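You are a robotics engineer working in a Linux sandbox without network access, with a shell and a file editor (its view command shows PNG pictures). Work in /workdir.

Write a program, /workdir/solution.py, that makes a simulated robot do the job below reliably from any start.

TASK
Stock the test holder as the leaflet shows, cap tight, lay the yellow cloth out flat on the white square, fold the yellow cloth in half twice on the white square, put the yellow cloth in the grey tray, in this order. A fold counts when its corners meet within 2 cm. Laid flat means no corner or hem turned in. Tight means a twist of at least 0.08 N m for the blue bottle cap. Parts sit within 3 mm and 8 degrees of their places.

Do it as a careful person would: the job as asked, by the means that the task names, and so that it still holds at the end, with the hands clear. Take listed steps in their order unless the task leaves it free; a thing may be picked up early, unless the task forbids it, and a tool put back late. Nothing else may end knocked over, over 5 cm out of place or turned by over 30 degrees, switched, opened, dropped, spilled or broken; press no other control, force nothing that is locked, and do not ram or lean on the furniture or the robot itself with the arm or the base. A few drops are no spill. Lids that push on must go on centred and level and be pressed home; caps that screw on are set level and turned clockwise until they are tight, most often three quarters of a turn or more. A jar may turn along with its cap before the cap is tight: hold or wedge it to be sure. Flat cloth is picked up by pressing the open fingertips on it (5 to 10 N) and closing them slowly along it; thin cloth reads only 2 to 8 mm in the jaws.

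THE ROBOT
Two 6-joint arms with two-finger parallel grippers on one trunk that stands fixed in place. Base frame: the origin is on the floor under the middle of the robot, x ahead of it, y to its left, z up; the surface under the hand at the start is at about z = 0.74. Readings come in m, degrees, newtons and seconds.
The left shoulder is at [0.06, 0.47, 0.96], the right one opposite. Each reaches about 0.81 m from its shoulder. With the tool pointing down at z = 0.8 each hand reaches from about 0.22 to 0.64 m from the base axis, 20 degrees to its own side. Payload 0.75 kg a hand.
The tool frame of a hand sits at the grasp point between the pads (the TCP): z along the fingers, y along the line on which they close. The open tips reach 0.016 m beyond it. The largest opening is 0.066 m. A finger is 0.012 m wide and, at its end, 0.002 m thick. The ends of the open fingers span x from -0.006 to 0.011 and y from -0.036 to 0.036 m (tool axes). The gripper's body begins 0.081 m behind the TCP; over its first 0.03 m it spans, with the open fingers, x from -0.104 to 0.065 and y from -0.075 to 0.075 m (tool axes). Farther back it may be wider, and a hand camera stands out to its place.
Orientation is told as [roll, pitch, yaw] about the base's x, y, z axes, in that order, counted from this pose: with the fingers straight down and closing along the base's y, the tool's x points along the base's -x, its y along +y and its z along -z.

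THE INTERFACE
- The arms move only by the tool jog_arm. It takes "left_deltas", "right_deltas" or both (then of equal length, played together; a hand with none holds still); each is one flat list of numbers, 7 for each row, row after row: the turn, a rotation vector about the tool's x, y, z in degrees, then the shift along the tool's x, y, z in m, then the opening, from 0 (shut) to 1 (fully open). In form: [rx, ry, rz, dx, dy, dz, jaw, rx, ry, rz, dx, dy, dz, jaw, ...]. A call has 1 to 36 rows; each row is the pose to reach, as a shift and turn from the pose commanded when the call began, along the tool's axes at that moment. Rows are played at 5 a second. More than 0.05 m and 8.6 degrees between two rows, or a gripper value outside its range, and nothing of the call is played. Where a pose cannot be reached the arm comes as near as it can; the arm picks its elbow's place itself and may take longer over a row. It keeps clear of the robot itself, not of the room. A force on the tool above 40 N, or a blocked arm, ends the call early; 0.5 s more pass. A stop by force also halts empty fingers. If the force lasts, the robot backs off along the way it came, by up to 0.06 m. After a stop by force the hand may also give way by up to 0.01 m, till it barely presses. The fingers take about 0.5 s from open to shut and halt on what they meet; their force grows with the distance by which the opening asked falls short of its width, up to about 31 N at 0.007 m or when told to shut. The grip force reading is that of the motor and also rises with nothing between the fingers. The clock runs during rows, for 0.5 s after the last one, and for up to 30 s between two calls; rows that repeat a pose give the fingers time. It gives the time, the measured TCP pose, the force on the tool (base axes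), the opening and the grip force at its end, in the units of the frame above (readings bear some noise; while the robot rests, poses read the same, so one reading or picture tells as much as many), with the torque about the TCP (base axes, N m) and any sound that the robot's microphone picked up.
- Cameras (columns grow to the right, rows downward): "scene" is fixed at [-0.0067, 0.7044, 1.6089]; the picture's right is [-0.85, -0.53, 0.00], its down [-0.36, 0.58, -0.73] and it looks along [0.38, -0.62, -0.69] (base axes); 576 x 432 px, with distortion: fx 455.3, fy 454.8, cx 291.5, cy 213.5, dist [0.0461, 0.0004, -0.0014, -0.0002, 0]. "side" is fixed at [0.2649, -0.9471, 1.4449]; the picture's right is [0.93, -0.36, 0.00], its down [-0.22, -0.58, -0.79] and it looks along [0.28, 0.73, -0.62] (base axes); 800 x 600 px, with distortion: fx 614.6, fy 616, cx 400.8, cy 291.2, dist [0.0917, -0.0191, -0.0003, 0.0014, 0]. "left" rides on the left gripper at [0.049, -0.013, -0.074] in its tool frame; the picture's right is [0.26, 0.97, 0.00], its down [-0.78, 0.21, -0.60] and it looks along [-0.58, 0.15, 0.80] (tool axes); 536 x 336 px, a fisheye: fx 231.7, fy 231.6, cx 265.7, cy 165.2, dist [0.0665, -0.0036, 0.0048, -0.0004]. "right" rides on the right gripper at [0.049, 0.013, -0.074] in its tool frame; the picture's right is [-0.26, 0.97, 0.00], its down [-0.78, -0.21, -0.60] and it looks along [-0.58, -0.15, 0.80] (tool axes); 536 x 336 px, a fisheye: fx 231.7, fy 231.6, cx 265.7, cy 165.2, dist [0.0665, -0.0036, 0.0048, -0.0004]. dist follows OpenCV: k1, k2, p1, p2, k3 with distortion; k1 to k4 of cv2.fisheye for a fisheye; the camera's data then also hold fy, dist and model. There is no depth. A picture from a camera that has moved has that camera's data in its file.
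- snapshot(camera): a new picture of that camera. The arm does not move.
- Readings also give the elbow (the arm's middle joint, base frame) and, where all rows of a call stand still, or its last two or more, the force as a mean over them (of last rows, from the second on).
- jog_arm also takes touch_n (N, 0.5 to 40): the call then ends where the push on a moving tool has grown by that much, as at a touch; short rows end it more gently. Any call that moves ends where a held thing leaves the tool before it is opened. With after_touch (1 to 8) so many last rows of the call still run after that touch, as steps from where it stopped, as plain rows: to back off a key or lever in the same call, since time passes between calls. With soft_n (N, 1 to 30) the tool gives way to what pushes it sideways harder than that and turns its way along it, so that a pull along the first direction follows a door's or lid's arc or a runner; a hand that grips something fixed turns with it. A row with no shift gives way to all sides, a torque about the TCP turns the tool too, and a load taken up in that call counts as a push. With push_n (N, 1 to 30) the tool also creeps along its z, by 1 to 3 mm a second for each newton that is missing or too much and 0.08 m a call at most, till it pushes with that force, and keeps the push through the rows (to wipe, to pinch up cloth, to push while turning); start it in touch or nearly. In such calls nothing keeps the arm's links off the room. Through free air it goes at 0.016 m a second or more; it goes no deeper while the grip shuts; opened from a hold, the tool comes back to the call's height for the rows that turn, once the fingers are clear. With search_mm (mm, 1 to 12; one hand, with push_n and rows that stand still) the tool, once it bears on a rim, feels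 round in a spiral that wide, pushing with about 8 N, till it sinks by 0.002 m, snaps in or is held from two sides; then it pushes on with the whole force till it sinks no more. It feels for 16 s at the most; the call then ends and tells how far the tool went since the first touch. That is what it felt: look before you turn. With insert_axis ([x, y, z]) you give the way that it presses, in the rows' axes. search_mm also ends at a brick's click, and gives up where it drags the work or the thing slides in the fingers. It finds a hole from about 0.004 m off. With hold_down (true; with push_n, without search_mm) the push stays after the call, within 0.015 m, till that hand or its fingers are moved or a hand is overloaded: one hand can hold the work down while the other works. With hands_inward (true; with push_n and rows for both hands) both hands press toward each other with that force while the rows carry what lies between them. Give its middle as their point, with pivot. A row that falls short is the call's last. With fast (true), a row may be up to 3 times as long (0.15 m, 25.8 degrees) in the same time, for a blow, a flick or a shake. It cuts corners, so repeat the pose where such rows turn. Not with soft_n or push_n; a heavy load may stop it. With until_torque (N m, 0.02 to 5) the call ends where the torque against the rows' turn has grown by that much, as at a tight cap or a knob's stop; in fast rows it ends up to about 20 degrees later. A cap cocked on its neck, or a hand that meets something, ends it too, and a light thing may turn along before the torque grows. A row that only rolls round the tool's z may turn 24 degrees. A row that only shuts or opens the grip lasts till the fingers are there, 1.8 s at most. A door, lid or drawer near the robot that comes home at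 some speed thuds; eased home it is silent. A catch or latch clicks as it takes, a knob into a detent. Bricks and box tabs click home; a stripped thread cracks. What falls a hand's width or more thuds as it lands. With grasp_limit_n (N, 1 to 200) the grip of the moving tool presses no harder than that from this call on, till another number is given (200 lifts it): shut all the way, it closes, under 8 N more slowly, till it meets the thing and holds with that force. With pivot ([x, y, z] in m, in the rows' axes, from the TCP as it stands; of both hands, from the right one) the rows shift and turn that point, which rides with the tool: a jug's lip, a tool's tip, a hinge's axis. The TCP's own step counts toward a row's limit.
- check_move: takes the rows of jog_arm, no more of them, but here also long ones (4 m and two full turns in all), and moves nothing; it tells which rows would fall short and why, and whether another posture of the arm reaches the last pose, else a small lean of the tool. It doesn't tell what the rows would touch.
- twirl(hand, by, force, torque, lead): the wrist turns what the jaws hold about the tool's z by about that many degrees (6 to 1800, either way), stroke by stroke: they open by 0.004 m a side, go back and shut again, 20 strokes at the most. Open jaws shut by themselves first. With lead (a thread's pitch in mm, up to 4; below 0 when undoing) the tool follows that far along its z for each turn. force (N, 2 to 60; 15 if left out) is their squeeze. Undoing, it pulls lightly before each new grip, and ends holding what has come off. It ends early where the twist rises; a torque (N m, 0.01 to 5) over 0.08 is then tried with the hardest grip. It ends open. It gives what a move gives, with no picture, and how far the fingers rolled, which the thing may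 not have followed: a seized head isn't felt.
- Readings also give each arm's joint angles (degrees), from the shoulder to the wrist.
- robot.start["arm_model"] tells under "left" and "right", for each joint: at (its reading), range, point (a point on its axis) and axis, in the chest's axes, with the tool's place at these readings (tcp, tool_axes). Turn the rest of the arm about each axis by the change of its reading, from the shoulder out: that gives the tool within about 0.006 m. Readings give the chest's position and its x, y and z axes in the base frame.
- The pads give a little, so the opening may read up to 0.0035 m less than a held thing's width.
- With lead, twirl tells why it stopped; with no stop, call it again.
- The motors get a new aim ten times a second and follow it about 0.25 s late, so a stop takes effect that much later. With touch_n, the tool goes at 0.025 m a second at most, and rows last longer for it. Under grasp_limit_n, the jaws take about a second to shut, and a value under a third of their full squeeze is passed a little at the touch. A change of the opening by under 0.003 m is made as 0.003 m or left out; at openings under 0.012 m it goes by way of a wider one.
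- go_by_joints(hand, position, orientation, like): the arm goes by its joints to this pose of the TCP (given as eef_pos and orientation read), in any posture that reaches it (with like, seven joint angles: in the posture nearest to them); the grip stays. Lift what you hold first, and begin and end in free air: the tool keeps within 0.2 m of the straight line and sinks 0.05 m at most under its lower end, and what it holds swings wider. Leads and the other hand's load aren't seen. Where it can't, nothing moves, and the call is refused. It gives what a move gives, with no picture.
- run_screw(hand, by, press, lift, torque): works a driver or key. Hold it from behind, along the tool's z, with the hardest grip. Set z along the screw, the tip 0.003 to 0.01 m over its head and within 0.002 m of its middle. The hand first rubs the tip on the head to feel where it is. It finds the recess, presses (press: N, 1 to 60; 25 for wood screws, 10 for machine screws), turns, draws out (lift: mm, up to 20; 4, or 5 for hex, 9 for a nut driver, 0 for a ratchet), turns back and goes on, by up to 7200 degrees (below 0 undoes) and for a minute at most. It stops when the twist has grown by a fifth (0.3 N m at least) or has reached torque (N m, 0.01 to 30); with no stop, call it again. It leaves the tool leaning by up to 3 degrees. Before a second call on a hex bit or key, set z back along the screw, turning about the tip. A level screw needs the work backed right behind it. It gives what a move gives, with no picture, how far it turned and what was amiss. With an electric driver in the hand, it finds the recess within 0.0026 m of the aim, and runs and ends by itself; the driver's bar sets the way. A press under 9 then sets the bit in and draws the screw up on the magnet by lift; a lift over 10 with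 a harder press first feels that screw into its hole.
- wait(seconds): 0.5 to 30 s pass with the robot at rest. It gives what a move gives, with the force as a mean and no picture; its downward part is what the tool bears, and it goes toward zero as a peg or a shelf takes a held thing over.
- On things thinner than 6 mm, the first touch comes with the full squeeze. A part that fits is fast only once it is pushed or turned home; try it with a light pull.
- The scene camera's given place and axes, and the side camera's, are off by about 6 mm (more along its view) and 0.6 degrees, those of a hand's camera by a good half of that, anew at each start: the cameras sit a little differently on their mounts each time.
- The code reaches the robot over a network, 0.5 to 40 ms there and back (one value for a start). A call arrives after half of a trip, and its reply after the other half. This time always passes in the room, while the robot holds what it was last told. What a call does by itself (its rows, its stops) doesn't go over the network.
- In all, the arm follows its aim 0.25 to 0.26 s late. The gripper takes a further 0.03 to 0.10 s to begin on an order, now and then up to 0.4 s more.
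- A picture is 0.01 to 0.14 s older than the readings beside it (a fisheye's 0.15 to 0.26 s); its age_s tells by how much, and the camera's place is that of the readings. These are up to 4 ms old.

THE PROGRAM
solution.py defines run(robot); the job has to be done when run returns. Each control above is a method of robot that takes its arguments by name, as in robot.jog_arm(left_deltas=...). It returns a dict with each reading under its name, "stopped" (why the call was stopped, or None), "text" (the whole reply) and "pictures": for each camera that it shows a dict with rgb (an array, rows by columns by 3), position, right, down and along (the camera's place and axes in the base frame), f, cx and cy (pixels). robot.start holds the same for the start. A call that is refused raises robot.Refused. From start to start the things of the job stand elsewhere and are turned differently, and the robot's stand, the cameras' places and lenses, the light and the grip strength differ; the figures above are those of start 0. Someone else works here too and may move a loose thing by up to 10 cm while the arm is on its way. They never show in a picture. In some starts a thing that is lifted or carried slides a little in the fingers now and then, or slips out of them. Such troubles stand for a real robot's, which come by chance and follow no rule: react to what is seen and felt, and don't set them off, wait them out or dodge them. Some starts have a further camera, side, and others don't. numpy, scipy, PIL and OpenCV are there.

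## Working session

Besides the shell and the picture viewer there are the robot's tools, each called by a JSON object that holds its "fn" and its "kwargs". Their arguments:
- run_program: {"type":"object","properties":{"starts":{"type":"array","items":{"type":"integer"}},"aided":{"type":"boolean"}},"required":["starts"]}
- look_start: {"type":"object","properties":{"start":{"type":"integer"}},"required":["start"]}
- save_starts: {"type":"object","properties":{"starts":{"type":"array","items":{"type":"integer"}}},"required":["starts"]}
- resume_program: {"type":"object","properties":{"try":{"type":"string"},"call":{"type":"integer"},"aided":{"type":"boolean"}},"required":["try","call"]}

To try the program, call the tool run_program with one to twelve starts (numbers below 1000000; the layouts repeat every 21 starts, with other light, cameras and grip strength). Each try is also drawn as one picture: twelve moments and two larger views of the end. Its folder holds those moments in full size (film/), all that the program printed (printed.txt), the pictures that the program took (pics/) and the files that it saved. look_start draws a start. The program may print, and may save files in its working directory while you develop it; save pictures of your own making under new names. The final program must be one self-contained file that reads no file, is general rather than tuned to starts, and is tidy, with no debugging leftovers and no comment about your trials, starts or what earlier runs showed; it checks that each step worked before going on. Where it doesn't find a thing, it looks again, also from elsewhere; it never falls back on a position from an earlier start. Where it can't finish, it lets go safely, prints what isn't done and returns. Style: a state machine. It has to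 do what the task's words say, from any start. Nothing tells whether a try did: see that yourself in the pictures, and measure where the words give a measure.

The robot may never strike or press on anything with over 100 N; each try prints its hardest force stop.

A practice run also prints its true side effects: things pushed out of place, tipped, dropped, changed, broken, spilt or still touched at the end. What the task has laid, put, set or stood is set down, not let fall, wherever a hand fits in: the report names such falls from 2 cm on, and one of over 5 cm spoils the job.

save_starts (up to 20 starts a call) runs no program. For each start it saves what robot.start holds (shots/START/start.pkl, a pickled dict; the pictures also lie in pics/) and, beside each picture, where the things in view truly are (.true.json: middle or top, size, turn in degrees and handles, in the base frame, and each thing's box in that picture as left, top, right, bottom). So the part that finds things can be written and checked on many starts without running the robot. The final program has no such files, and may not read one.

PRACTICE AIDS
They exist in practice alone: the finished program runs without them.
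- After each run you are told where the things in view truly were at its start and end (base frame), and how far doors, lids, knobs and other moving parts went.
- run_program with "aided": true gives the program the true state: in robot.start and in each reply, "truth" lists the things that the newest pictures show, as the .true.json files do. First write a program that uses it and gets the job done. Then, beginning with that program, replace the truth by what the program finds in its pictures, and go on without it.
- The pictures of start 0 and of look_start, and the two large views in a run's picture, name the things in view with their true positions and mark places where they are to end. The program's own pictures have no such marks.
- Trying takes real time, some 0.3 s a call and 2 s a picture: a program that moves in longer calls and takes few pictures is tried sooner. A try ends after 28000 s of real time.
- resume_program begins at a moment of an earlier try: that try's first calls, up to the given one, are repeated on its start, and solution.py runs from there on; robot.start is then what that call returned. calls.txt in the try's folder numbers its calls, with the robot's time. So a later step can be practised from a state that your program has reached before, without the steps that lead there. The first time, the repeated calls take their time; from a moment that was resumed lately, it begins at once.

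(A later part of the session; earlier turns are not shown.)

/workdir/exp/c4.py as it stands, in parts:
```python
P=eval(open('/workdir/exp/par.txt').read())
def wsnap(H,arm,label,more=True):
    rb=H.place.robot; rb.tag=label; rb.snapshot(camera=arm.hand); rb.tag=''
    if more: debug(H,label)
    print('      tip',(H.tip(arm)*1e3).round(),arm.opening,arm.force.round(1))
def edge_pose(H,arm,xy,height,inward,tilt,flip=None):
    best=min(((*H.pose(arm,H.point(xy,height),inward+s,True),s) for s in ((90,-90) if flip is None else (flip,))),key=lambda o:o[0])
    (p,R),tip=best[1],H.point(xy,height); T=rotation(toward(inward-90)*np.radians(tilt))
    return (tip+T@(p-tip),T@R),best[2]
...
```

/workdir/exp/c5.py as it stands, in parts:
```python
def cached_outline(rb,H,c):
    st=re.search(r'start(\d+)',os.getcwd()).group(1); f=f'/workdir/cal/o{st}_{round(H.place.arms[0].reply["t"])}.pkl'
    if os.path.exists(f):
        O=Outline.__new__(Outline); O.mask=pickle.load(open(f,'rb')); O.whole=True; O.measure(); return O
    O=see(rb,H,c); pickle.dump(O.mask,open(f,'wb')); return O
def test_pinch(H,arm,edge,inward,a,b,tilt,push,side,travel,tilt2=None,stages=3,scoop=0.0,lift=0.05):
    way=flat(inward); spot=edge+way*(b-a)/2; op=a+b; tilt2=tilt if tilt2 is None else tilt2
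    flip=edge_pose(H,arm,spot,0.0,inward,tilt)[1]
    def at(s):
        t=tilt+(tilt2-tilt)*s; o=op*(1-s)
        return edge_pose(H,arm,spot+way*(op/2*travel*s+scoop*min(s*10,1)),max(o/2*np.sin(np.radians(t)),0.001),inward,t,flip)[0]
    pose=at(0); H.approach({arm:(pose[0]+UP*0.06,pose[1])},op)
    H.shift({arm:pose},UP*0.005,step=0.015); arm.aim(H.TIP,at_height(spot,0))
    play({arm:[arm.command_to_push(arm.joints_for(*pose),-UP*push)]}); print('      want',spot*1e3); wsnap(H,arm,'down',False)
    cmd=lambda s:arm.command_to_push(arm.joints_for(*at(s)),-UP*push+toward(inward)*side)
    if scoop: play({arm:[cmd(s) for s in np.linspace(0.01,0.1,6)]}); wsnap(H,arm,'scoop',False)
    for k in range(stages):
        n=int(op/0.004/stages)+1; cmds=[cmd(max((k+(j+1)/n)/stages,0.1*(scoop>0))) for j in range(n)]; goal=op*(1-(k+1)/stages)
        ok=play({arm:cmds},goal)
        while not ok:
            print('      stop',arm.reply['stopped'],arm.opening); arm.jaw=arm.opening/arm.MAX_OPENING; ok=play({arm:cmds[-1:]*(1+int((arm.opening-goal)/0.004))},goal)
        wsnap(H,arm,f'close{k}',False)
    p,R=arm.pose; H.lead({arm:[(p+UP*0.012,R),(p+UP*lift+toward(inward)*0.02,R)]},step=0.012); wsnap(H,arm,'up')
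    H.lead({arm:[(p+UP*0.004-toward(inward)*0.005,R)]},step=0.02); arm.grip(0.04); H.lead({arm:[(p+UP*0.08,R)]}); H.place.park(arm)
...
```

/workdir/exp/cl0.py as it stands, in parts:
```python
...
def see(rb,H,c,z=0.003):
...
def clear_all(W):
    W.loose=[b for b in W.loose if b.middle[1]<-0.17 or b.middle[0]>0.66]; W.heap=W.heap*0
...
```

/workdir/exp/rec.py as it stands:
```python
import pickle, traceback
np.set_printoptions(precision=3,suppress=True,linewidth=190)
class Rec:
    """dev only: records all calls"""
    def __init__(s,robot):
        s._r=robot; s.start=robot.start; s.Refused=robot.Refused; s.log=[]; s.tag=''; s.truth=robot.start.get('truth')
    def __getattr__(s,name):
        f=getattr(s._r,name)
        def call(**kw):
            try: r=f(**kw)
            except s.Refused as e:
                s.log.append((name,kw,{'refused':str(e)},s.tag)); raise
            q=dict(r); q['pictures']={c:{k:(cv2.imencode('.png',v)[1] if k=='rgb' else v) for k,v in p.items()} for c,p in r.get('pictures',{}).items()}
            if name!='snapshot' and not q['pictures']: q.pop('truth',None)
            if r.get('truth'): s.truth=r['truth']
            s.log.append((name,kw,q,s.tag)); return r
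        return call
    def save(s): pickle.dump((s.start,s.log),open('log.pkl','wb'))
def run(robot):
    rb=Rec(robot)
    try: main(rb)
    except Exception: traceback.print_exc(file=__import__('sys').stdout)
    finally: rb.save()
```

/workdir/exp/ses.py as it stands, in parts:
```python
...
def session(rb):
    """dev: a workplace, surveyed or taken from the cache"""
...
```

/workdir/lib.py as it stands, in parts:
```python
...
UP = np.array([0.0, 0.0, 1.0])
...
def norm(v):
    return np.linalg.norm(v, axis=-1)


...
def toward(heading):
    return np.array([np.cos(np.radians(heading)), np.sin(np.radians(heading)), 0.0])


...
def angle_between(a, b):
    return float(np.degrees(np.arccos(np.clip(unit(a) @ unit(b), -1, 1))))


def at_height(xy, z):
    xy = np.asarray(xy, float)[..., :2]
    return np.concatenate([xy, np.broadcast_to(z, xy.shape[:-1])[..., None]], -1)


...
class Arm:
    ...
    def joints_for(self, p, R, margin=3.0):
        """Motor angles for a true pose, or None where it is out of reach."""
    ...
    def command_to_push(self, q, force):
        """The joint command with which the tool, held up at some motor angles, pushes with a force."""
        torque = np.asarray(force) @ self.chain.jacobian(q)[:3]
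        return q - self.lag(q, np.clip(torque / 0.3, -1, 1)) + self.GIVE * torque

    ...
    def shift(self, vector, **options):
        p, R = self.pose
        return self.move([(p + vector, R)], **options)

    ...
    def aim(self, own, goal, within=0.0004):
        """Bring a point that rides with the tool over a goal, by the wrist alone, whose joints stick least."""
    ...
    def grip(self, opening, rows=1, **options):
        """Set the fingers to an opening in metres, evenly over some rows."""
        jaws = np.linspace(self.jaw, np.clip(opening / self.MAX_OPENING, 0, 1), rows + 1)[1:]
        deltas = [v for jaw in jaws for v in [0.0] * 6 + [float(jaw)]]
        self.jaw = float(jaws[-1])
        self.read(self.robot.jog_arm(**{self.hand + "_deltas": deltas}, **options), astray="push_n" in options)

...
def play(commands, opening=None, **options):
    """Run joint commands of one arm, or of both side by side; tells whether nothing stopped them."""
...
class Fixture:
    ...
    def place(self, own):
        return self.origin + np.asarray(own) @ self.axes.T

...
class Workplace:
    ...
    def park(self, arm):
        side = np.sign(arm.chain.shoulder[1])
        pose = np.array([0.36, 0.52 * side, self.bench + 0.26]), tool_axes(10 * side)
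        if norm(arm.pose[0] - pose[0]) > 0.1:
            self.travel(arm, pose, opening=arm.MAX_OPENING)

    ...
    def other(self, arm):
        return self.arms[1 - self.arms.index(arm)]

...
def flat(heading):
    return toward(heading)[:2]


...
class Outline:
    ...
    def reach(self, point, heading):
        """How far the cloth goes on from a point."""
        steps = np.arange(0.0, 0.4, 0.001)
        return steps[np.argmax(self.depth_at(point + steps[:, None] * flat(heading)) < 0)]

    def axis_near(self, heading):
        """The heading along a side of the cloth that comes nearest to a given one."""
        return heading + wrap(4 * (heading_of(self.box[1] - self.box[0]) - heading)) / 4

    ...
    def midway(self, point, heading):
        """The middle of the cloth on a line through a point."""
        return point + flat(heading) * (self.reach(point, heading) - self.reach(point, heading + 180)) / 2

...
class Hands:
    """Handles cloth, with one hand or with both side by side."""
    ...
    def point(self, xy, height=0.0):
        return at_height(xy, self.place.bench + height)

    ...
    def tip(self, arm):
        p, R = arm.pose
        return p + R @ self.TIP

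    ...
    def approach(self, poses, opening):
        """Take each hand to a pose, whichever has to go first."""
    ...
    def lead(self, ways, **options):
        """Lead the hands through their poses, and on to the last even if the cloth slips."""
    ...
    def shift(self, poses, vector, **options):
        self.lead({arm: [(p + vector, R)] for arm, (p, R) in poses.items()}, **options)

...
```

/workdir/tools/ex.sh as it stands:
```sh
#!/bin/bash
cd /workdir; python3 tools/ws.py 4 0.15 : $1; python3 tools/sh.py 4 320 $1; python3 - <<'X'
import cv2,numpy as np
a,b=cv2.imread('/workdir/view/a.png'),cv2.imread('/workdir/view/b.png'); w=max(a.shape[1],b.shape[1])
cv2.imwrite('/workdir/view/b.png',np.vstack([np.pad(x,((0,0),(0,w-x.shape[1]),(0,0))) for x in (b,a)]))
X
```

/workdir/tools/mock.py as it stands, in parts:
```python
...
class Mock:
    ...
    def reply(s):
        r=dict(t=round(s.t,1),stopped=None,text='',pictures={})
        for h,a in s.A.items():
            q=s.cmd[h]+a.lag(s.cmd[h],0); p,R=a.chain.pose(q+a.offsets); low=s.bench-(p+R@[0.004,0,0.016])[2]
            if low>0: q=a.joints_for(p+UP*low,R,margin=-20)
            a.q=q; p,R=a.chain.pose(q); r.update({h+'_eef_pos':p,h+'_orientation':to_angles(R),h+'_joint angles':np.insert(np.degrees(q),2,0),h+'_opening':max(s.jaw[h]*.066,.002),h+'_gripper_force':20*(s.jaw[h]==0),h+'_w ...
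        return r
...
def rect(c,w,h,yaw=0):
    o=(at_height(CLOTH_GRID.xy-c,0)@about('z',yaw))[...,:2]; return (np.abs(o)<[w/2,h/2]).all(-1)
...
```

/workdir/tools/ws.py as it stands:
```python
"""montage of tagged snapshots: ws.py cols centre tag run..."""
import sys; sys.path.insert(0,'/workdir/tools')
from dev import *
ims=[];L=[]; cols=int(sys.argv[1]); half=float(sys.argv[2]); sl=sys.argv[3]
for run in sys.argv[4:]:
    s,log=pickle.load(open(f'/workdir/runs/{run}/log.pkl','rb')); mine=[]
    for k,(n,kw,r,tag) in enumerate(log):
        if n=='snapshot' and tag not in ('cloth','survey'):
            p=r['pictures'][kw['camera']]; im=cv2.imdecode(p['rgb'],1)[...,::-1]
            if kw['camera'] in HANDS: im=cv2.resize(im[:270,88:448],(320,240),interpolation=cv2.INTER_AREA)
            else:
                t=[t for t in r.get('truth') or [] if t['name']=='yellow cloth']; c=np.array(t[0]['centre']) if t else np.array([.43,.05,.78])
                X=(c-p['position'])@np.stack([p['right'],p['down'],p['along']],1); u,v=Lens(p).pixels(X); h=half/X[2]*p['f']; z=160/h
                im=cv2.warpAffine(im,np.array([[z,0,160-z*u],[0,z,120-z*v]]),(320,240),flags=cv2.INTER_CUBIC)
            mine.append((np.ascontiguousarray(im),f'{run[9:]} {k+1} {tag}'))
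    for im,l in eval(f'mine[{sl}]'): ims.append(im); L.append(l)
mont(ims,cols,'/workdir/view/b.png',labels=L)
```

View /workdir/view/b.png

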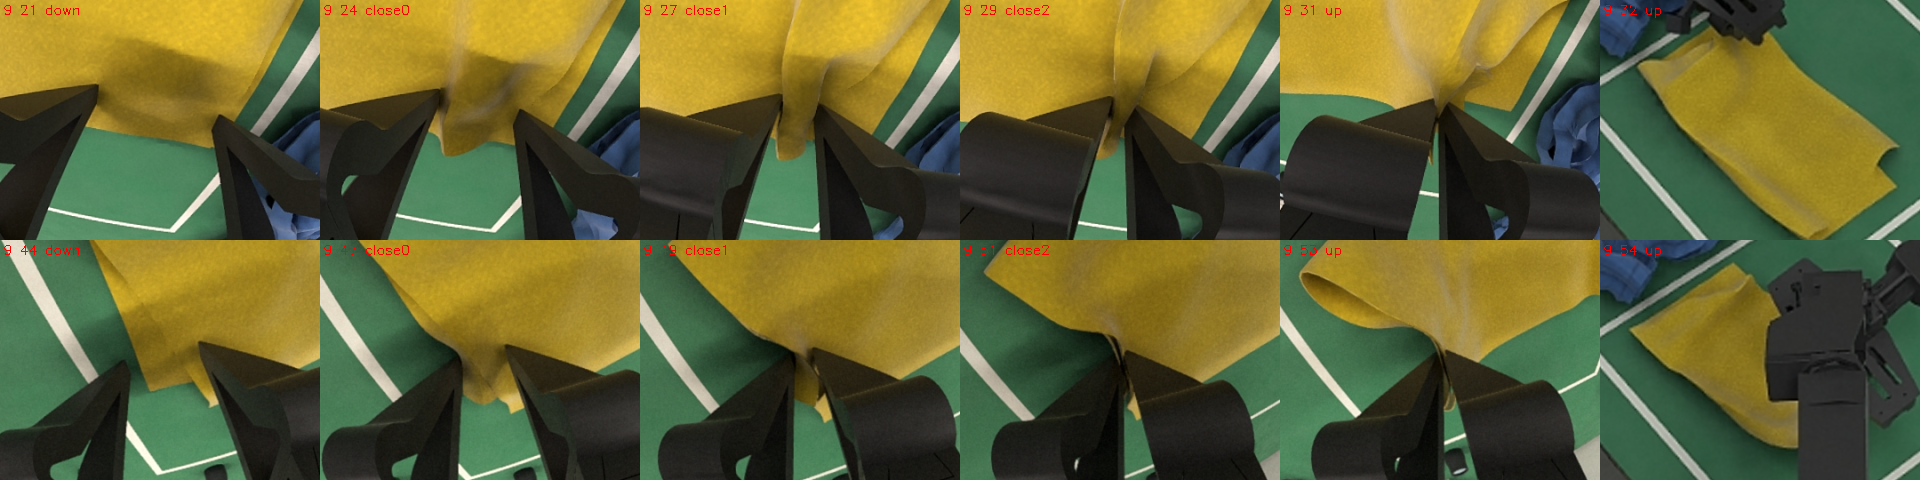

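```bash
cd /workdir && cat > exp/c6.py <<'E'
def scrape(H,arm,edge,inward,a,b,tilt,tilt2,push,side,travel,flip=None):
    way=flat(inward); spot=edge+way*(b-a)/2; op=a+b
    flip=edge_pose(H,arm,spot,0.0,inward,tilt,flip)[1]
    def at(s):
        t=tilt+(tilt2-tilt)*s; o=op*(1-s)
        return edge_pose(H,arm,spot+way*(op/2*travel*s),max(o/2*np.sin(np.radians(t)),0.001),inward,t,flip)[0]
    pose=at(0); H.place.park(H.place.other(arm)); H.approach({arm:(pose[0]+UP*0.06,pose[1])},op)
    H.shift({arm:pose},UP*0.005,step=0.015); arm.aim(H.TIP,at_height(spot,0))
    play({arm:[arm.command_to_push(arm.joints_for(*pose),-UP*push)]}); print('      want',spot*1e3,H.tip(arm)*1e3)
    cmd=lambda s:arm.command_to_push(arm.joints_for(*at(s)),-UP*push+toward(inward)*side)
    while not play({arm:[cmd(s) for s in np.linspace(1-arm.opening/op,1,2+int(arm.opening/0.004))]+[cmd(1)]},0.0):
        print('      stop',arm.reply['stopped'],arm.opening); arm.jaw=arm.opening/arm.MAX_OPENING
    wsnap(H,arm,'shut',False)
    return H.tip(arm)[:2],flip
def flip_fold(rb,H,O):
    arm=H.place.arms[0]; along=O.axis_near(-90); way=flat(along)
    mid=O.midway(O.centre,along+90)+flat(along+90)*P['off']; edge=mid-way*O.reach(mid,along+180); far=mid+way*O.reach(mid,along)
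    here,flip=scrape(H,arm,edge,along,*[P[k] for k in 'a b tilt tilt2 push side travel'.split()])
    at=lambda s,h,t=0:edge_pose(H,arm,edge+way*s,h,along,t,flip)[0]
    L=norm(far-edge); s0=(here-edge)@way; r=L/2-s0+P['slack']
    arc=lambda d:at(L/2-r*np.cos(np.radians(d)),max(r*np.sin(np.radians(d)),0.004),P['tilt2']+(P['tilt3']-P['tilt2'])*d/180)
    H.lead({arm:[at(s0,0.012,P['tilt2']),arc(30),arc(45),arc(65),arc(90)]},step=0.015); wsnap(H,arm,'90')
    H.lead({arm:[arc(115),arc(135),at(L/2+r+P['over'],0.045,P['tilt3'])]},step=0.015); wsnap(H,arm,'155')
    H.lead({arm:[at(L/2+r+P['end'],0.008,P['tilt3'])]},step=0.01); wsnap(H,arm,'180')
    H.lead({arm:[at(L/2+r+P['end']+0.008,0.008,P['tilt3'])]},opening=0.016); wsnap(H,arm,'open',False)
    H.lead({arm:[at(L+0.005,0.008,P['tilt3']),at(L+0.015,0.06)]},step=0.008)
    return see(rb,H,(far+mid)/2)
def main(rb):
    W=session(rb); clear_all(W); H=Hands(W); print(P)
    flip_fold(rb,H,cached_outline(rb,H,W.square.origin[:2]-[0.05,0]))
E
echo "dict(off=0.0,a=0.006,b=0.030,tilt=7,tilt2=15,tilt3=-15,push=4,side=5,travel=1.0,slack=0.008,over=0.005,end=-0.008)" > exp/par.txt
python3 tools/build.py exp/rec.py exp/ses.py exp/cl0.py exp/c4.py exp/c5.py exp/c6.py && python3 tools/mock.py 9 "[rect([.385,.09],.128,.256),rect([.385,.03],.125,.125)]" 2>&1 | cut -c1-200 | tail -4; rm cal/o9_0.pkl cal/o9_1.pkl; ls cal/o*
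```

```text
    raise Failed(f"the {arm.hand} hand has no straight way to {np.round(poses[-1][0], 3)}")
sol.Failed: the left hand has no straight way to [ 0.386 -0.017  0.8  ]

min gap 0.4594271689041942
cal/o9_279.pklrm: cannot remove 'cal/o9_1.pkl': No such file or directory
```

{"fn": "resume_program", "kwargs": {"try": "027_start9", "call": 160, "aided": true}}

```text
start 9: the program ran to its end; ended at 297 s after 14 calls; force stops 0; side effects: wj wipe is still touched; picture: runs/030_start9/film.png
truly, at the start (base frame, m): cleaner bottle middle [0.559, -0.221, 0.776], turned 163.0 degrees; black loupe middle [0.621, 0.003, 0.755], turned -69.0 degrees; orange brush middle [0.639, -0.094, 0.745], turned 164.0 degrees; green test cell middle [0.58, -0.318, 0.765], turned 53.0 degrees; green test cell middle [0.538, -0.13, 0.765], turned 150.0 degrees; green test cell middle [0.666, -0.165, 0.765], turned -96.0 degrees; blue bottle cap middle [0.671, -0.452, 0.747], turned -171.0 degrees; yellow cloth middle [0.414, -0.223, 0.757], its own corners [[0.374, -0.148, 0.741], [0.335, -0.24, 0.748], [0.38, -0.318, 0.746], [0.501, -0.217, 0.741]], 31% lying open; white square top [0.435, 0.09, 0.74], turned -90.0 degrees; grey tray top [0.357, -0.426, 0.743], turned -83.0 degrees; folded blue t-shirt middle [0.454, 0.736, 0.769], turned -89.0 degrees; folded blue t-shirt middle [0.459, 0.742, 0.75], turned -91.0 degrees; grey tray middle [0.357, -0.426, 0.751], turned -83.0 degrees; blue t-shirt middle [0.505, 0.417, 0.757], its own corners (two of the hem, then the upper outer ends) [[0.35, 0.239, 0.767], [0.602, 0.361, 0.796], [0.644, 0.41, 0.799], [0.304, 0.541, 0.744]], the middle of its top edge [0.587, 0.537, 0.757], 30% lying open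; silver power switch middle [0.305, -0.586, 0.757], turned -90.0 degrees; green safe speaker middle [0.347, -0.586, 0.756], turned -90.0 degrees
truly, at the end (base frame, m): cleaner bottle middle [0.559, -0.221, 0.776], turned 163.0 degrees; black loupe middle [0.621, 0.003, 0.755], turned -69.0 degrees; orange brush middle [0.639, -0.094, 0.745], turned 164.0 degrees; green test cell middle [0.58, -0.318, 0.765], turned 53.0 degrees; green test cell middle [0.538, -0.13, 0.765], turned 150.0 degrees; green test cell middle [0.666, -0.165, 0.765], turned -96.0 degrees; blue bottle cap middle [0.671, -0.452, 0.747], turned -171.0 degrees; yellow cloth middle [0.394, 0.076, 0.756], its own corners [[0.442, 0.212, 0.744], [0.451, -0.034, 0.741], [0.45, -0.034, 0.742], [0.439, 0.11, 0.846]], 41% lying open; white square top [0.435, 0.09, 0.74], turned -90.0 degrees; grey tray top [0.357, -0.426, 0.743], turned -83.0 degrees; green safe speaker middle [0.347, -0.586, 0.756], turned -90.0 degrees; silver power switch middle [0.305, -0.586, 0.757], turned -90.0 degrees; green safe speaker middle [0.347, -0.622, 0.756], turned -90.0 degrees; silver power switch middle [0.305, -0.622, 0.757], turned -90.0 degrees; grey tray middle [0.357, -0.426, 0.751], turned -83.0 degrees; green safe speaker middle [0.347, -0.658, 0.756], turned -90.0 degrees
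```

```bash
cd /workdir && tail -n +2 runs/030_start9/out.txt | cut -c1-170; tools/ex.sh 030_start9
```

```text
{'off': 0.0, 'a': 0.006, 'b': 0.03, 'tilt': 7, 'tilt2': 15, 'tilt3': -15, 'push': 4, 'side': 5, 'travel': 1.0, 'slack': 0.008, 'over': 0.005, 'end': -0.008}
      want [389.671 211.996] [386.302 213.634 742.984]
      tip [392. 186. 743.] 0.0027 [-0.3  2.3  6.2]
    90 14 (0.41, 0.846, [[442, 212, 744], [451, -34, 741], [450, -34, 742], [439, 109, 846]])
      tip [389.  95. 840.] 0.0017 [-5.   7.6  0.9]
Traceback (most recent call last):
  File "solution.py", line 2158, in run
    try: main(rb)
         ~~~~^^^^
  File "solution.py", line 2347, in main
    flip_fold(rb,H,cached_outline(rb,H,W.square.origin[:2]-[0.05,0]))
    ~~~~~~~~~^^^^^^^^^^^^^^^^^^^^^^^^^^^^^^^^^^^^^^^^^^^^^^^^^^^^^^^^
  File "solution.py", line 2340, in flip_fold
    H.lead({arm:[arc(115),arc(135),at(L/2+r+P['over'],0.045,P['tilt3'])]},step=0.015); wsnap(H,arm,'155')
    ~~~~~~^^^^^^^^^^^^^^^^^^^^^^^^^^^^^^^^^^^^^^^^^^^^^^^^^^^^^^^^^^^^^^^^^^^^^^^^^^^
  File "solution.py", line 1819, in lead
    while not move(ways, **options):
              ~~~~^^^^^^^^^^^^^^^^^
  File "solution.py", line 466, in move
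    raise Failed(f"the {arm.hand} hand has no straight way to {np.round(poses[-1][0], 3)}")
<run_path>.Failed: the left hand has no straight way to [ 0.391 -0.016  0.8  ]Traceback (most recent call last):
  File "/workdir/tools/sh.py", line 19, in <module>
    S=pickle.load(open(f'/workdir/runs/{run}/shots.pkl','rb')); S=eval(f'S[{sl or ":"}]')
                  ~~~~^^^^^^^^^^^^^^^^^^^^^^^^^^^^^^^^^^^^^^^
FileNotFoundError: [Errno 2] No such file or directory: '/workdir/runs/030_start9/shots.pkl'
```

View /workdir/view/b.png

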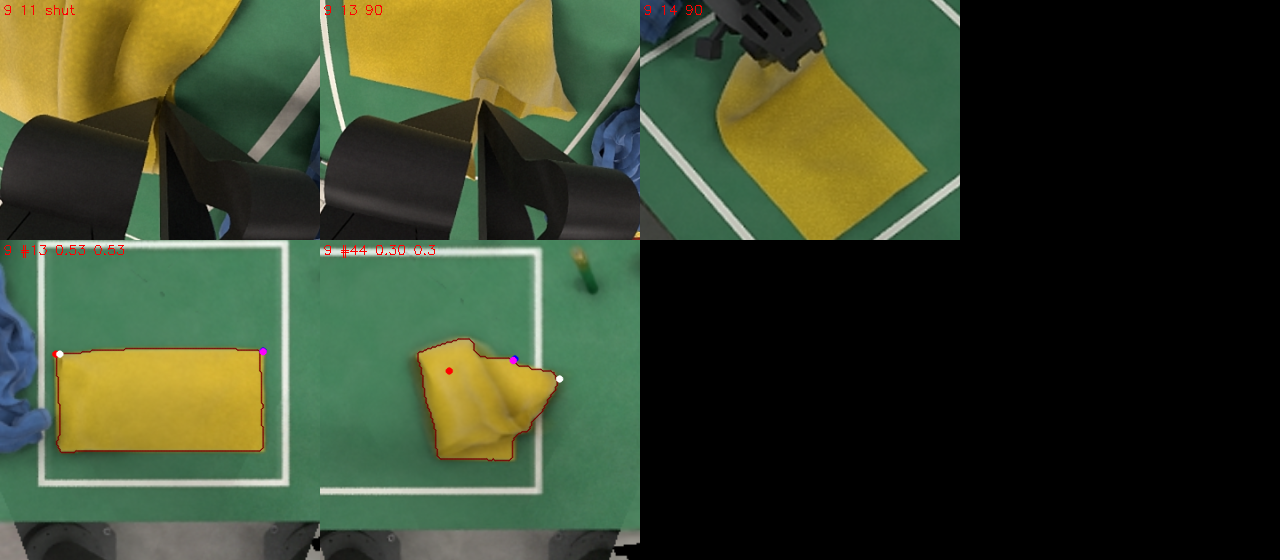

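```bash
cd /workdir && cat > exp/c7.py <<'E'
def scrape2(H,arm,edge,inward,a,b,d,push,side,travel=1.0,flip=None,stages=1,least=0.009):
    way=flat(inward); spot=edge+way*(b-a)/2; op=a+b
    flip=edge_pose(H,arm,spot,0.0,inward,5,flip)[1]
    def at(s):
        t=np.degrees(np.arcsin(d/max(op*(1-s)+0.002,least)))
        return edge_pose(H,arm,spot+way*(op/2*travel*s),d/2,inward,t,flip)[0]
    pose=at(0); H.place.park(H.place.other(arm)); H.approach({arm:(pose[0]+UP*0.06,pose[1])},op)
    H.shift({arm:pose},UP*0.004,step=0.015)
    play({arm:[arm.command_to_push(arm.joints_for(*pose),-UP*push)]})
    tilt=lambda:round(np.degrees(np.arcsin(abs(arm.pose[1][2,1]))),2)
    print('      want',spot*1e3,H.tip(arm)*1e3,'tilt',tilt(),np.degrees(np.arcsin(abs(pose[1][2,1]))).round(2),'lean',angle_between(pose[1][:,2],-UP))
    cmd=lambda s:arm.command_to_push(arm.joints_for(*at(s)),-UP*push+toward(inward)*side)
    for k in range(stages):
        end=(k+1)/stages
        while not play({arm:[cmd(s) for s in np.linspace(1-arm.opening/op,end,2+int((arm.opening-op*(1-end))/0.004))[1:]]+[cmd(end)]*(end==1)},op*(1-end)):
            print('      stop',arm.opening); arm.jaw=arm.opening/arm.MAX_OPENING
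        print('      tilt',tilt()); wsnap(H,arm,f'close{k}',False)
    return H.tip(arm)[:2],flip
def heights(H,arm,spots):
    for k,xy in enumerate(spots):
        pose=H.pose(arm,H.point(xy),0,True)[1]
        if not k: H.approach({arm:(pose[0]+UP*0.06,pose[1])},0.004)
        H.shift({arm:pose},UP*0.008); play({arm:[arm.command_to_push(arm.joints_for(*pose),-UP*4)]*2}); p,R=arm.pose
        print('   height',(min((p+R@[x,0,0.016])[2] for x in (-0.0005,0.008))*1e3).round(2),H.tip(arm)*1e3,arm.force); H.shift({arm:pose},UP*0.012)
def main(rb):
    W=session(rb); clear_all(W); H=Hands(W)
    O=cached_outline(rb,H,W.square.origin[:2]-[0.05,0])
    if P[0].pop('measure',0): heights(H,W.arms[0],[O.centre+[x,0.05] for x in (0.085,0.045,0.08,0.04)])
    for arm,along,Q in zip(W.arms,(O.axis_near(-90),O.axis_near(90)),P):
        print(Q); Q=dict(Q); mid=O.midway(O.centre,0)+flat(0)*Q.pop('off'); edge=mid-flat(along)*O.reach(mid,along+180)
        scrape2(H,arm,edge,along,**Q)
        p,R=arm.pose; H.lead({arm:[(p+UP*0.012,R),(p+UP*0.05+toward(along)*0.005,R)]},step=0.012); wsnap(H,arm,'up')
        H.lead({arm:[(p+UP*0.006-toward(along)*0.01,R)]},step=0.02); arm.grip(0.04); H.lead({arm:[(p+UP*0.08,R)]}); H.place.park(arm)
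E
cat > exp/par.txt <<'E'
[dict(off=0.0,a=0.006,b=0.032,d=0.0024,push=4,side=3,stages=3,measure=1),
 dict(off=0.0,a=0.006,b=0.032,d=0.0032,push=4,side=3,stages=3)]
E
cat > tools/go.sh <<'E'
#!/bin/bash
# build with the cloth experiments and dry-run
cd /workdir; python3 tools/build.py exp/rec.py exp/ses.py exp/cl0.py exp/c4.py exp/c5.py "$@" && python3 tools/mock.py 9 "[rect([.385,.09],.128,.256),rect([.385,.03],.125,.125)]" 2>&1 | cut -c1-200 | tail -3; rm -f cal/o9_0.pkl
E
chmod +x tools/go.sh; tools/go.sh exp/c7.py
```

```text
      tip [374.   0. 798.] 0.002 [0 0 0]

min gap 0.18627491881225164
```

{"fn": "resume_program", "kwargs": {"try": "027_start9", "call": 160, "aided": true}}

```text
start 9: the program ran to its end; ended at 338 s after 50 calls; force stops 0; side effects: none; picture: runs/031_start9/film.png
truly, at the start (base frame, m): cleaner bottle middle [0.559, -0.221, 0.776], turned 163.0 degrees; black loupe middle [0.621, 0.003, 0.755], turned -69.0 degrees; orange brush middle [0.639, -0.094, 0.745], turned 164.0 degrees; green test cell middle [0.58, -0.318, 0.765], turned 53.0 degrees; green test cell middle [0.538, -0.13, 0.765], turned 150.0 degrees; green test cell middle [0.666, -0.165, 0.765], turned -96.0 degrees; blue bottle cap middle [0.671, -0.452, 0.747], turned -171.0 degrees; yellow cloth middle [0.414, -0.223, 0.757], its own corners [[0.374, -0.148, 0.741], [0.335, -0.24, 0.748], [0.38, -0.318, 0.746], [0.501, -0.217, 0.741]], 31% lying open; white square top [0.435, 0.09, 0.74], turned -90.0 degrees; grey tray top [0.357, -0.426, 0.743], turned -83.0 degrees; folded blue t-shirt middle [0.454, 0.736, 0.769], turned -89.0 degrees; folded blue t-shirt middle [0.459, 0.742, 0.75], turned -91.0 degrees; grey tray middle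 [0.357, -0.426, 0.751], turned -83.0 degrees; blue t-shirt middle [0.505, 0.417, 0.757], its own corners (two of the hem, then the upper outer ends) [[0.35, 0.239, 0.767], [0.602, 0.361, 0.796], [0.644, 0.41, 0.799], [0.304, 0.541, 0.744]], the middle of its top edge [0.587, 0.537, 0.757], 30% lying open; silver power switch middle [0.305, -0.586, 0.757], turned -90.0 degrees; green safe speaker middle [0.347, -0.586, 0.756], turned -90.0 degrees
truly, at the end (base frame, m): cleaner bottle middle [0.559, -0.221, 0.776], turned 163.0 degrees; black loupe middle [0.621, 0.003, 0.755], turned -69.0 degrees; orange brush middle [0.639, -0.094, 0.745], turned 164.0 degrees; green test cell middle [0.58, -0.318, 0.765], turned 53.0 degrees; green test cell middle [0.538, -0.13, 0.765], turned 150.0 degrees; green test cell middle [0.666, -0.165, 0.765], turned -96.0 degrees; blue bottle cap middle [0.671, -0.452, 0.747], turned -171.0 degrees; yellow cloth middle [0.389, 0.1, 0.743], its own corners [[0.439, 0.227, 0.741], [0.443, -0.028, 0.741], [0.446, -0.026, 0.741], [0.438, 0.228, 0.741]], 50% lying open; white square top [0.435, 0.09, 0.74], turned -90.0 degrees; grey tray top [0.357, -0.426, 0.743], turned -83.0 degrees; green safe speaker middle [0.347, -0.586, 0.756], turned -90.0 degrees; silver power switch middle [0.305, -0.586, 0.757], turned -90.0 degrees; green safe speaker middle [0.347, -0.622, 0.756], turned -90.0 degrees; silver power switch middle [0.305, -0.622, 0.757], turned -90.0 degrees; grey tray middle [0.357, -0.426, 0.751], turned -83.0 degrees; green safe speaker middle [0.347, -0.658, 0.756], turned -90.0 degrees
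```

```bash
cd /workdir && tail -n +2 runs/031_start9/out.txt | cut -c1-170; python3 tools/ws.py 5 0.15 : 031_start9
```

```text
   height 739.92 [472.921 146.655 740.708] [-1.  -0.2 10.3]
   height 741.44 [431.157 144.2   742.131] [-5.   2.7 13.2]
   height 740.02 [469.319 146.634 740.839] [-0.7  0.7 12.2]
   height 741.48 [426.584 141.614 742.178] [-2.1  0.5 15.1]
{'off': 0.0, 'a': 0.006, 'b': 0.032, 'd': 0.0024, 'push': 4, 'side': 3, 'stages': 3}
      want [389.671 210.996] [387.532 212.971 741.877] tilt 3.21 3.44 lean 10.569384759971644
      tilt 3.93
      tip [388. 215. 742.] 0.0269 [-6.9 12.4 22.7]
      tilt 8.39
      tip [390. 208. 742.] 0.0136 [-3.2 11.3 22.1]
      tilt 15.19
      tip [392. 198. 742.] 0.002 [-0.2  8.5 13.2]
    up 28 (0.46, 0.809, [[440, 219, 768], [451, -34, 741], [454, -21, 741], [418, 219, 797]])
      tip [392. 194. 789.] 0.002 [ 0.6  0.8 -5. ]
{'off': 0.0, 'a': 0.006, 'b': 0.032, 'd': 0.0032, 'push': 4, 'side': 3, 'stages': 3}
      want [389.671 -23.004] [388.46  -24.922 740.945] tilt 4.26 4.59 lean 9.215089442745107
      tilt 5.49
      tip [389. -22. 741.] 0.0265 [-2.7 -7.3 18. ]
      stop 0.0112
      tilt 12.3
      tip [390. -11. 741.] 0.0119 [-0.5 -2.8 12.4]
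      tilt 20.42
      tip [391.  -7. 741.] 0.0044 [-0.8 -6.7 16.2]
    up 45 (0.47, 0.795, [[439, 227, 741], [443, -28, 741], [442, -25, 755], [432, 230, 742]])
      tip [391.  -4. 788.] 0.002 [-0.3  0.1 -3.7]
```

View /workdir/view/b.png

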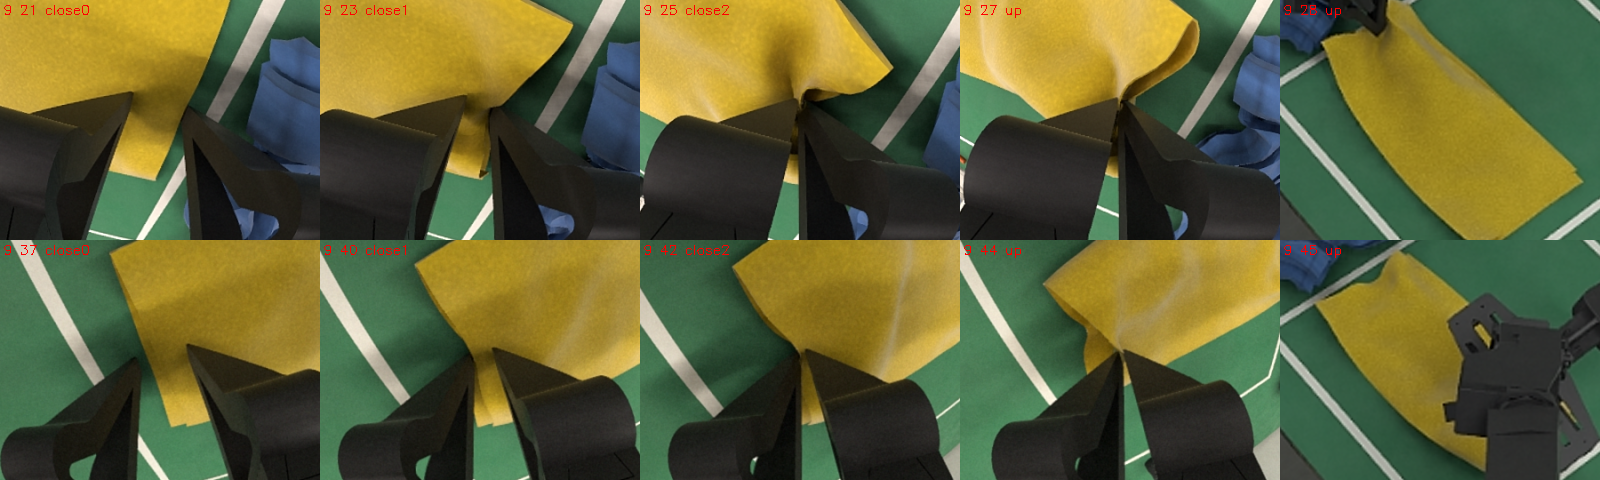

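```bash
cd /workdir && cat > exp/c8.py <<'E'
def flip_fold(rb,H,O):
    arm=H.place.arms[0]; along=O.axis_near(-90); way=flat(along)
    mid=O.midway(O.centre,along+90)+flat(along+90)*P['off']; edge=mid-way*O.reach(mid,along+180); far=mid+way*O.reach(mid,along)
    here,flip=scrape2(H,arm,edge,along,*[P[k] for k in 'a b d push side travel'.split()])
    at=lambda s,h,t=0:edge_pose(H,arm,edge+way*s,h,along,t,flip)[0]
    L=norm(far-edge); s0=(here-edge)@way; r=L/2-P['b']+P['slack']
    arc=lambda d:at(L/2-r*np.cos(np.radians(d)),max(r*np.sin(np.radians(d)),0.004),12+(P['tilt3']-12)*d/180)
    H.lead({arm:[at(s0,0.012,12),arc(30),arc(45),arc(65),arc(90)]},step=0.015); wsnap(H,arm,'90')
    H.lead({arm:[arc(115),arc(135),at(L/2+r+P['over'],0.045,P['tilt3'])]},step=0.015); wsnap(H,arm,'155')
    H.lead({arm:[at(L/2+r+P['end'],0.008,P['tilt3'])]},step=0.01); wsnap(H,arm,'180')
    H.lead({arm:[at(L/2+r+P['end']+0.008,0.008,P['tilt3'])]},opening=0.016); wsnap(H,arm,'open',False)
    H.lead({arm:[at(L+P['sweep'],0.008,P['tilt3']),at(L+P['sweep']+0.005,0.06)]},step=0.008)
    return see(rb,H,(far+mid)/2)
def main(rb):
    W=session(rb); clear_all(W); H=Hands(W); print(P)
    flip_fold(rb,H,cached_outline(rb,H,W.square.origin[:2]-[0.05,0]))
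E
echo "dict(off=0.01,a=0.005,b=0.032,d=0.0021,tilt3=4,push=3,side=5,travel=1.0,slack=0.004,over=0.005,end=-0.004,sweep=-0.005)" > exp/par.txt; tools/go.sh exp/c7.py exp/c8.py
```

```text
    true (0.31, 0.798, [[374, -148, 741], [335, -240, 748], [380, -318, 746], [501, -217, 741]])

min gap 0.3576171942382991
```

{"fn": "resume_program", "kwargs": {"try": "027_start9", "call": 160, "aided": true}}

```text
start 9: the program ran to its end; ended at 314 s after 32 calls; force stops 0; side effects: none; picture: runs/032_start9/film.png
truly, at the start (base frame, m): cleaner bottle middle [0.559, -0.221, 0.776], turned 163.0 degrees; black loupe middle [0.621, 0.003, 0.755], turned -69.0 degrees; orange brush middle [0.639, -0.094, 0.745], turned 164.0 degrees; green test cell middle [0.58, -0.318, 0.765], turned 53.0 degrees; green test cell middle [0.538, -0.13, 0.765], turned 150.0 degrees; green test cell middle [0.666, -0.165, 0.765], turned -96.0 degrees; blue bottle cap middle [0.671, -0.452, 0.747], turned -171.0 degrees; yellow cloth middle [0.414, -0.223, 0.757], its own corners [[0.374, -0.148, 0.741], [0.335, -0.24, 0.748], [0.38, -0.318, 0.746], [0.501, -0.217, 0.741]], 31% lying open; white square top [0.435, 0.09, 0.74], turned -90.0 degrees; grey tray top [0.357, -0.426, 0.743], turned -83.0 degrees; folded blue t-shirt middle [0.454, 0.736, 0.769], turned -89.0 degrees; folded blue t-shirt middle [0.459, 0.742, 0.75], turned -91.0 degrees; grey tray middle [0.357, -0.426, 0.751], turned -83.0 degrees; blue t-shirt middle [0.505, 0.417, 0.757], its own corners (two of the hem, then the upper outer ends) [[0.35, 0.239, 0.767], [0.602, 0.361, 0.796], [0.644, 0.41, 0.799], [0.304, 0.541, 0.744]], the middle of its top edge [0.587, 0.537, 0.757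], 30% lying open; silver power switch middle [0.305, -0.586, 0.757], turned -90.0 degrees; green safe speaker middle [0.347, -0.586, 0.756], turned -90.0 degrees
truly, at the end (base frame, m): cleaner bottle middle [0.559, -0.221, 0.776], turned 163.0 degrees; black loupe middle [0.621, 0.003, 0.755], turned -69.0 degrees; orange brush middle [0.639, -0.094, 0.745], turned 164.0 degrees; green test cell middle [0.58, -0.318, 0.765], turned 53.0 degrees; green test cell middle [0.538, -0.13, 0.765], turned 150.0 degrees; green test cell middle [0.666, -0.165, 0.765], turned -96.0 degrees; blue bottle cap middle [0.671, -0.452, 0.747], turned -171.0 degrees; yellow cloth middle [0.391, 0.012, 0.744], its own corners [[0.441, -0.048, 0.755], [0.451, -0.034, 0.741], [0.45, -0.033, 0.742], [0.429, -0.063, 0.742]], 29% lying open; white square top [0.435, 0.09, 0.74], turned -90.0 degrees; grey tray top [0.357, -0.426, 0.743], turned -83.0 degrees; blue t-shirt middle [0.505, 0.417, 0.757], its own corners (two of the hem, then the upper outer ends) [[0.349, 0.239, 0.767], [0.602, 0.361, 0.796], [0.644, 0.41, 0.799], [0.304, 0.541, 0.744]], the middle of its top edge [0.587, 0.537, 0.757], 30% lying open; grey tray middle [0.357, -0.426, 0.751], turned -83.0 degrees
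```

```bash
cd /workdir && tail -n +2 runs/032_start9/out.txt | cut -c1-170; tools/ex.sh 032_start9
```

```text
{'off': 0.01, 'a': 0.005, 'b': 0.032, 'd': 0.0021, 'tilt3': 4, 'push': 3, 'side': 5, 'travel': 1.0, 'slack': 0.004, 'over': 0.005, 'end': -0.004, 'sweep': -0.005}
      want [399.671 210.496] [398.761 211.714 741.671] tilt 2.89 3.09 lean 10.46090116091604
      tilt 14.1
      tip [401. 182. 743.] 0.0017 [-0.5  1.1  5.9]
    90 11 (0.33, 0.858, [[435, 117, 844], [451, -34, 741], [450, -33, 742], [421, 101, 858]])
      tip [398.  95. 841.] 0.0017 [-4.5  5.8 -0.4]
    155 14 (0.25, 0.804, [[436, 11, 793], [451, -34, 741], [450, -33, 742], [422, -10, 804]])
      tip [400. -11. 783.] 0.0017 [-5.9  8.6  1.5]
    180 17 (0.25, 0.776, [[408, 30, 773], [451, -34, 741], [450, -33, 742], [416, -7, 776]])
      tip [399.  -3. 749.] 0.0017 [ 0.2 -1.1  3.5]
      tip [400.  -8. 749.] 0.0156 [-5.6  9.7  3.1]
32 312.6 area 0.29 True [0.389 0.011] 0 [133. 129. 125.] [145. 145. 143.] gaps [ 8. 22.  3.  4.] 
    true (0.29, 0.766, [[441, -48, 755], [451, -34, 741], [450, -33, 742], [429, -63, 742]])
```

View /workdir/view/b.png

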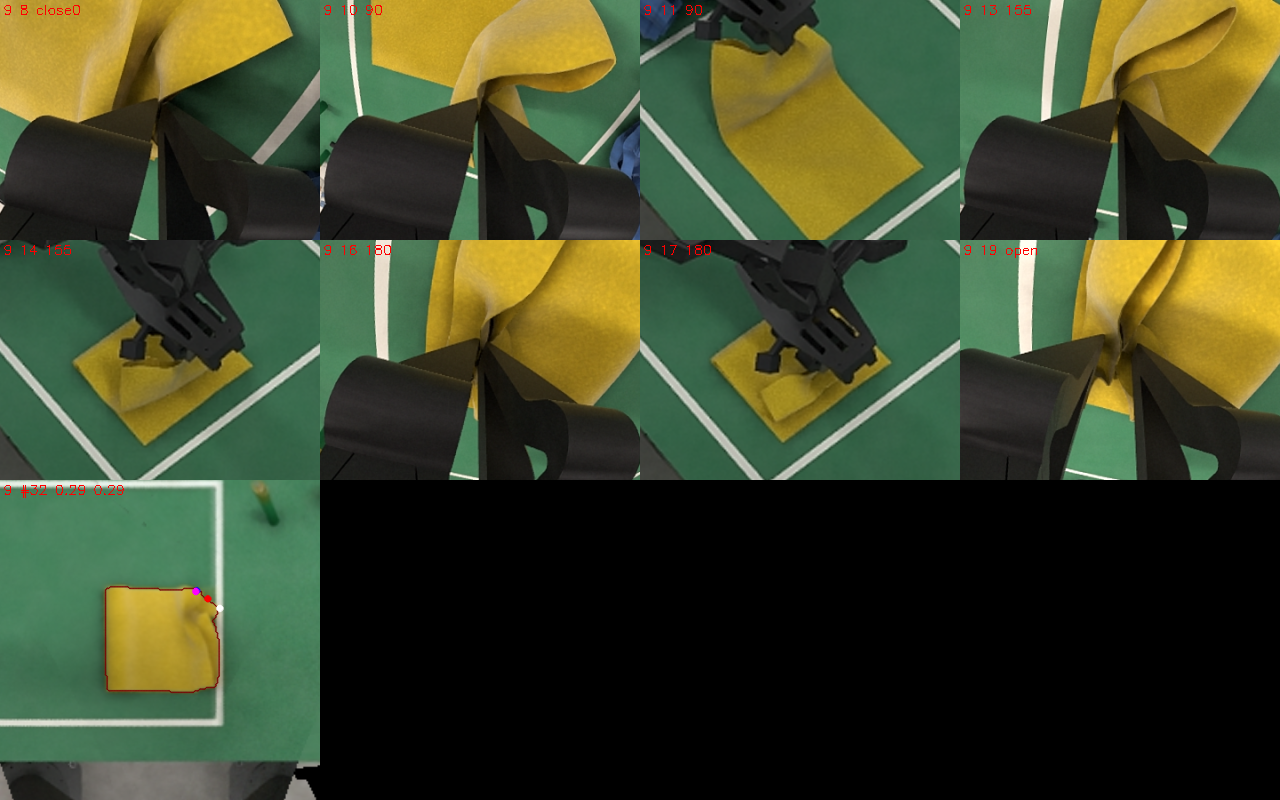

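```bash
cd /workdir && cat > exp/c8.py <<'E'
def flip_fold(rb,H,O):
    arm=H.place.arms[0]; along=O.axis_near(-90); way=flat(along)
    mid=O.midway(O.centre,along+90)+flat(along+90)*P['off']; edge=mid-way*O.reach(mid,along+180); far=mid+way*O.reach(mid,along)
    here,flip=scrape2(H,arm,edge,along,*[P[k] for k in 'a b d push side travel'.split()])
    at=lambda s,h,t=0:edge_pose(H,arm,edge+way*s,h,along,t,flip)[0]
    L=norm(far-edge); s0=(here-edge)@way; e=L-P['b']+P['end']; t3=P['tilt3']; print('   s0',s0,'L',L)
    H.lead({arm:[at(s0,0.012,12),at(0.07,0.06,12),at(L/2,0.08,10)]},step=0.015)
    H.lead({arm:[at(e-0.04,0.055,t3),at(e-0.008,0.022,t3),at(e,P['low'],t3)]},step=0.012); wsnap(H,arm,'180')
    H.lead({arm:[at(e+P['drift'],P['low'],t3)]},opening=P['open']); wsnap(H,arm,'open')
    H.lead({arm:[at(e+P['sweep'],P['sweep_h'],t3)]},step=0.008); wsnap(H,arm,'swept')
    H.lead({arm:[at(e+P['sweep'],0.07)]},step=0.02)
    return see(rb,H,(far+mid)/2)
def main(rb):
    W=session(rb); clear_all(W); H=Hands(W); print(P)
    flip_fold(rb,H,cached_outline(rb,H,W.square.origin[:2]-[0.05,0]))
E
echo "dict(off=0.015,a=0.005,b=0.030,d=0.0021,tilt3=4,push=3,side=4,travel=1.0,end=-0.004,low=0.008,drift=0.006,open=0.024,sweep=0.035,sweep_h=0.018)" > exp/par.txt; tools/go.sh exp/c7.py exp/c8.py
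```

```text
    true (0.31, 0.798, [[374, -148, 741], [335, -240, 748], [380, -318, 746], [501, -217, 741]])

min gap 0.34500122877571715
```

{"fn": "resume_program", "kwargs": {"try": "027_start9", "call": 160, "aided": true}}

```text
start 9: the program ran to its end; ended at 313 s after 31 calls; force stops 0; side effects: none; picture: runs/033_start9/film.png
truly, at the start (base frame, m): cleaner bottle middle [0.559, -0.221, 0.776], turned 163.0 degrees; black loupe middle [0.621, 0.003, 0.755], turned -69.0 degrees; orange brush middle [0.639, -0.094, 0.745], turned 164.0 degrees; green test cell middle [0.58, -0.318, 0.765], turned 53.0 degrees; green test cell middle [0.538, -0.13, 0.765], turned 150.0 degrees; green test cell middle [0.666, -0.165, 0.765], turned -96.0 degrees; blue bottle cap middle [0.671, -0.452, 0.747], turned -171.0 degrees; yellow cloth middle [0.414, -0.223, 0.757], its own corners [[0.374, -0.148, 0.741], [0.335, -0.24, 0.748], [0.38, -0.318, 0.746], [0.501, -0.217, 0.741]], 31% lying open; white square top [0.435, 0.09, 0.74], turned -90.0 degrees; grey tray top [0.357, -0.426, 0.743], turned -83.0 degrees; folded blue t-shirt middle [0.454, 0.736, 0.769], turned -89.0 degrees; folded blue t-shirt middle [0.459, 0.742, 0.75], turned -91.0 degrees; grey tray middle [0.357, -0.426, 0.751], turned -83.0 degrees; blue t-shirt middle [0.505, 0.417, 0.757], its own corners (two of the hem, then the upper outer ends) [[0.35, 0.239, 0.767], [0.602, 0.361, 0.796], [0.644, 0.41, 0.799], [0.304, 0.541, 0.744]], the middle of its top edge [0.587, 0.537, 0.757], 30% lying open; silver power switch middle [0.305, -0.586, 0.757], turned -90.0 degrees; green safe speaker middle [0.347, -0.586, 0.756], turned -90.0 degrees
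truly, at the end (base frame, m): cleaner bottle middle [0.559, -0.221, 0.776], turned 163.0 degrees; black loupe middle [0.621, 0.003, 0.755], turned -69.0 degrees; orange brush middle [0.639, -0.094, 0.745], turned 164.0 degrees; green test cell middle [0.58, -0.318, 0.765], turned 53.0 degrees; green test cell middle [0.538, -0.13, 0.765], turned 150.0 degrees; green test cell middle [0.666, -0.165, 0.765], turned -96.0 degrees; blue bottle cap middle [0.671, -0.452, 0.747], turned -171.0 degrees; yellow cloth middle [0.392, 0.029, 0.744], its own corners [[0.434, -0.016, 0.761], [0.451, -0.034, 0.741], [0.449, -0.036, 0.741], [0.444, -0.03, 0.754]], 27% lying open; white square top [0.435, 0.09, 0.74], turned -90.0 degrees; grey tray top [0.357, -0.426, 0.743], turned -83.0 degrees; blue t-shirt middle [0.505, 0.417, 0.757], its own corners (two of the hem, then the upper outer ends) [[0.349, 0.239, 0.767], [0.602, 0.361, 0.796], [0.644, 0.41, 0.799], [0.304, 0.541, 0.744]], the middle of its top edge [0.587, 0.537, 0.757], 30% lying open; grey tray middle [0.357, -0.426, 0.751], turned -83.0 degrees
```

```bash
cd /workdir && tail -n +2 runs/033_start9/out.txt | cut -c1-170; tools/ex.sh 033_start9
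```

```text
{'off': 0.015, 'a': 0.005, 'b': 0.03, 'd': 0.0021, 'tilt3': 4, 'push': 3, 'side': 4, 'travel': 1.0, 'end': -0.004, 'low': 0.008, 'drift': 0.006, 'open': 0.024, 'sweep': 0
      want [404.671 211.496] [402.886 211.602 741.593] tilt 3.11 3.25 lean 10.510882000310227
      tilt 14.21
      tip [406. 187. 742.] 0.002 [-0.5  0.9  5.7]
   s0 0.037211282880541596 L 0.258
    180 12 (0.27, 0.772, [[422, 11, 764], [451, -34, 741], [449, -36, 741], [429, -14, 768]])
      tip [407.   1. 748.] 0.002 [-6.2  9.3  2.1]
    open 15 (0.27, 0.765, [[428, 2, 765], [451, -34, 741], [449, -36, 741], [438, -28, 759]])
      tip [406.  -5. 748.] 0.0241 [-5.9  9.5  2.1]
    swept 18 (0.27, 0.761, [[434, -16, 761], [451, -34, 741], [449, -36, 741], [444, -30, 754]])
      tip [404. -35. 759.] 0.0241 [-5.5  9.2  2.2]
31 311.6 area 0.28 True [0.39  0.031] 0 [135. 131. 129.] [135. 133. 129.] gaps [4. 7. 4. 7.] 
    true (0.27, 0.761, [[434, -16, 761], [451, -34, 741], [449, -36, 741], [444, -30, 754]])
```

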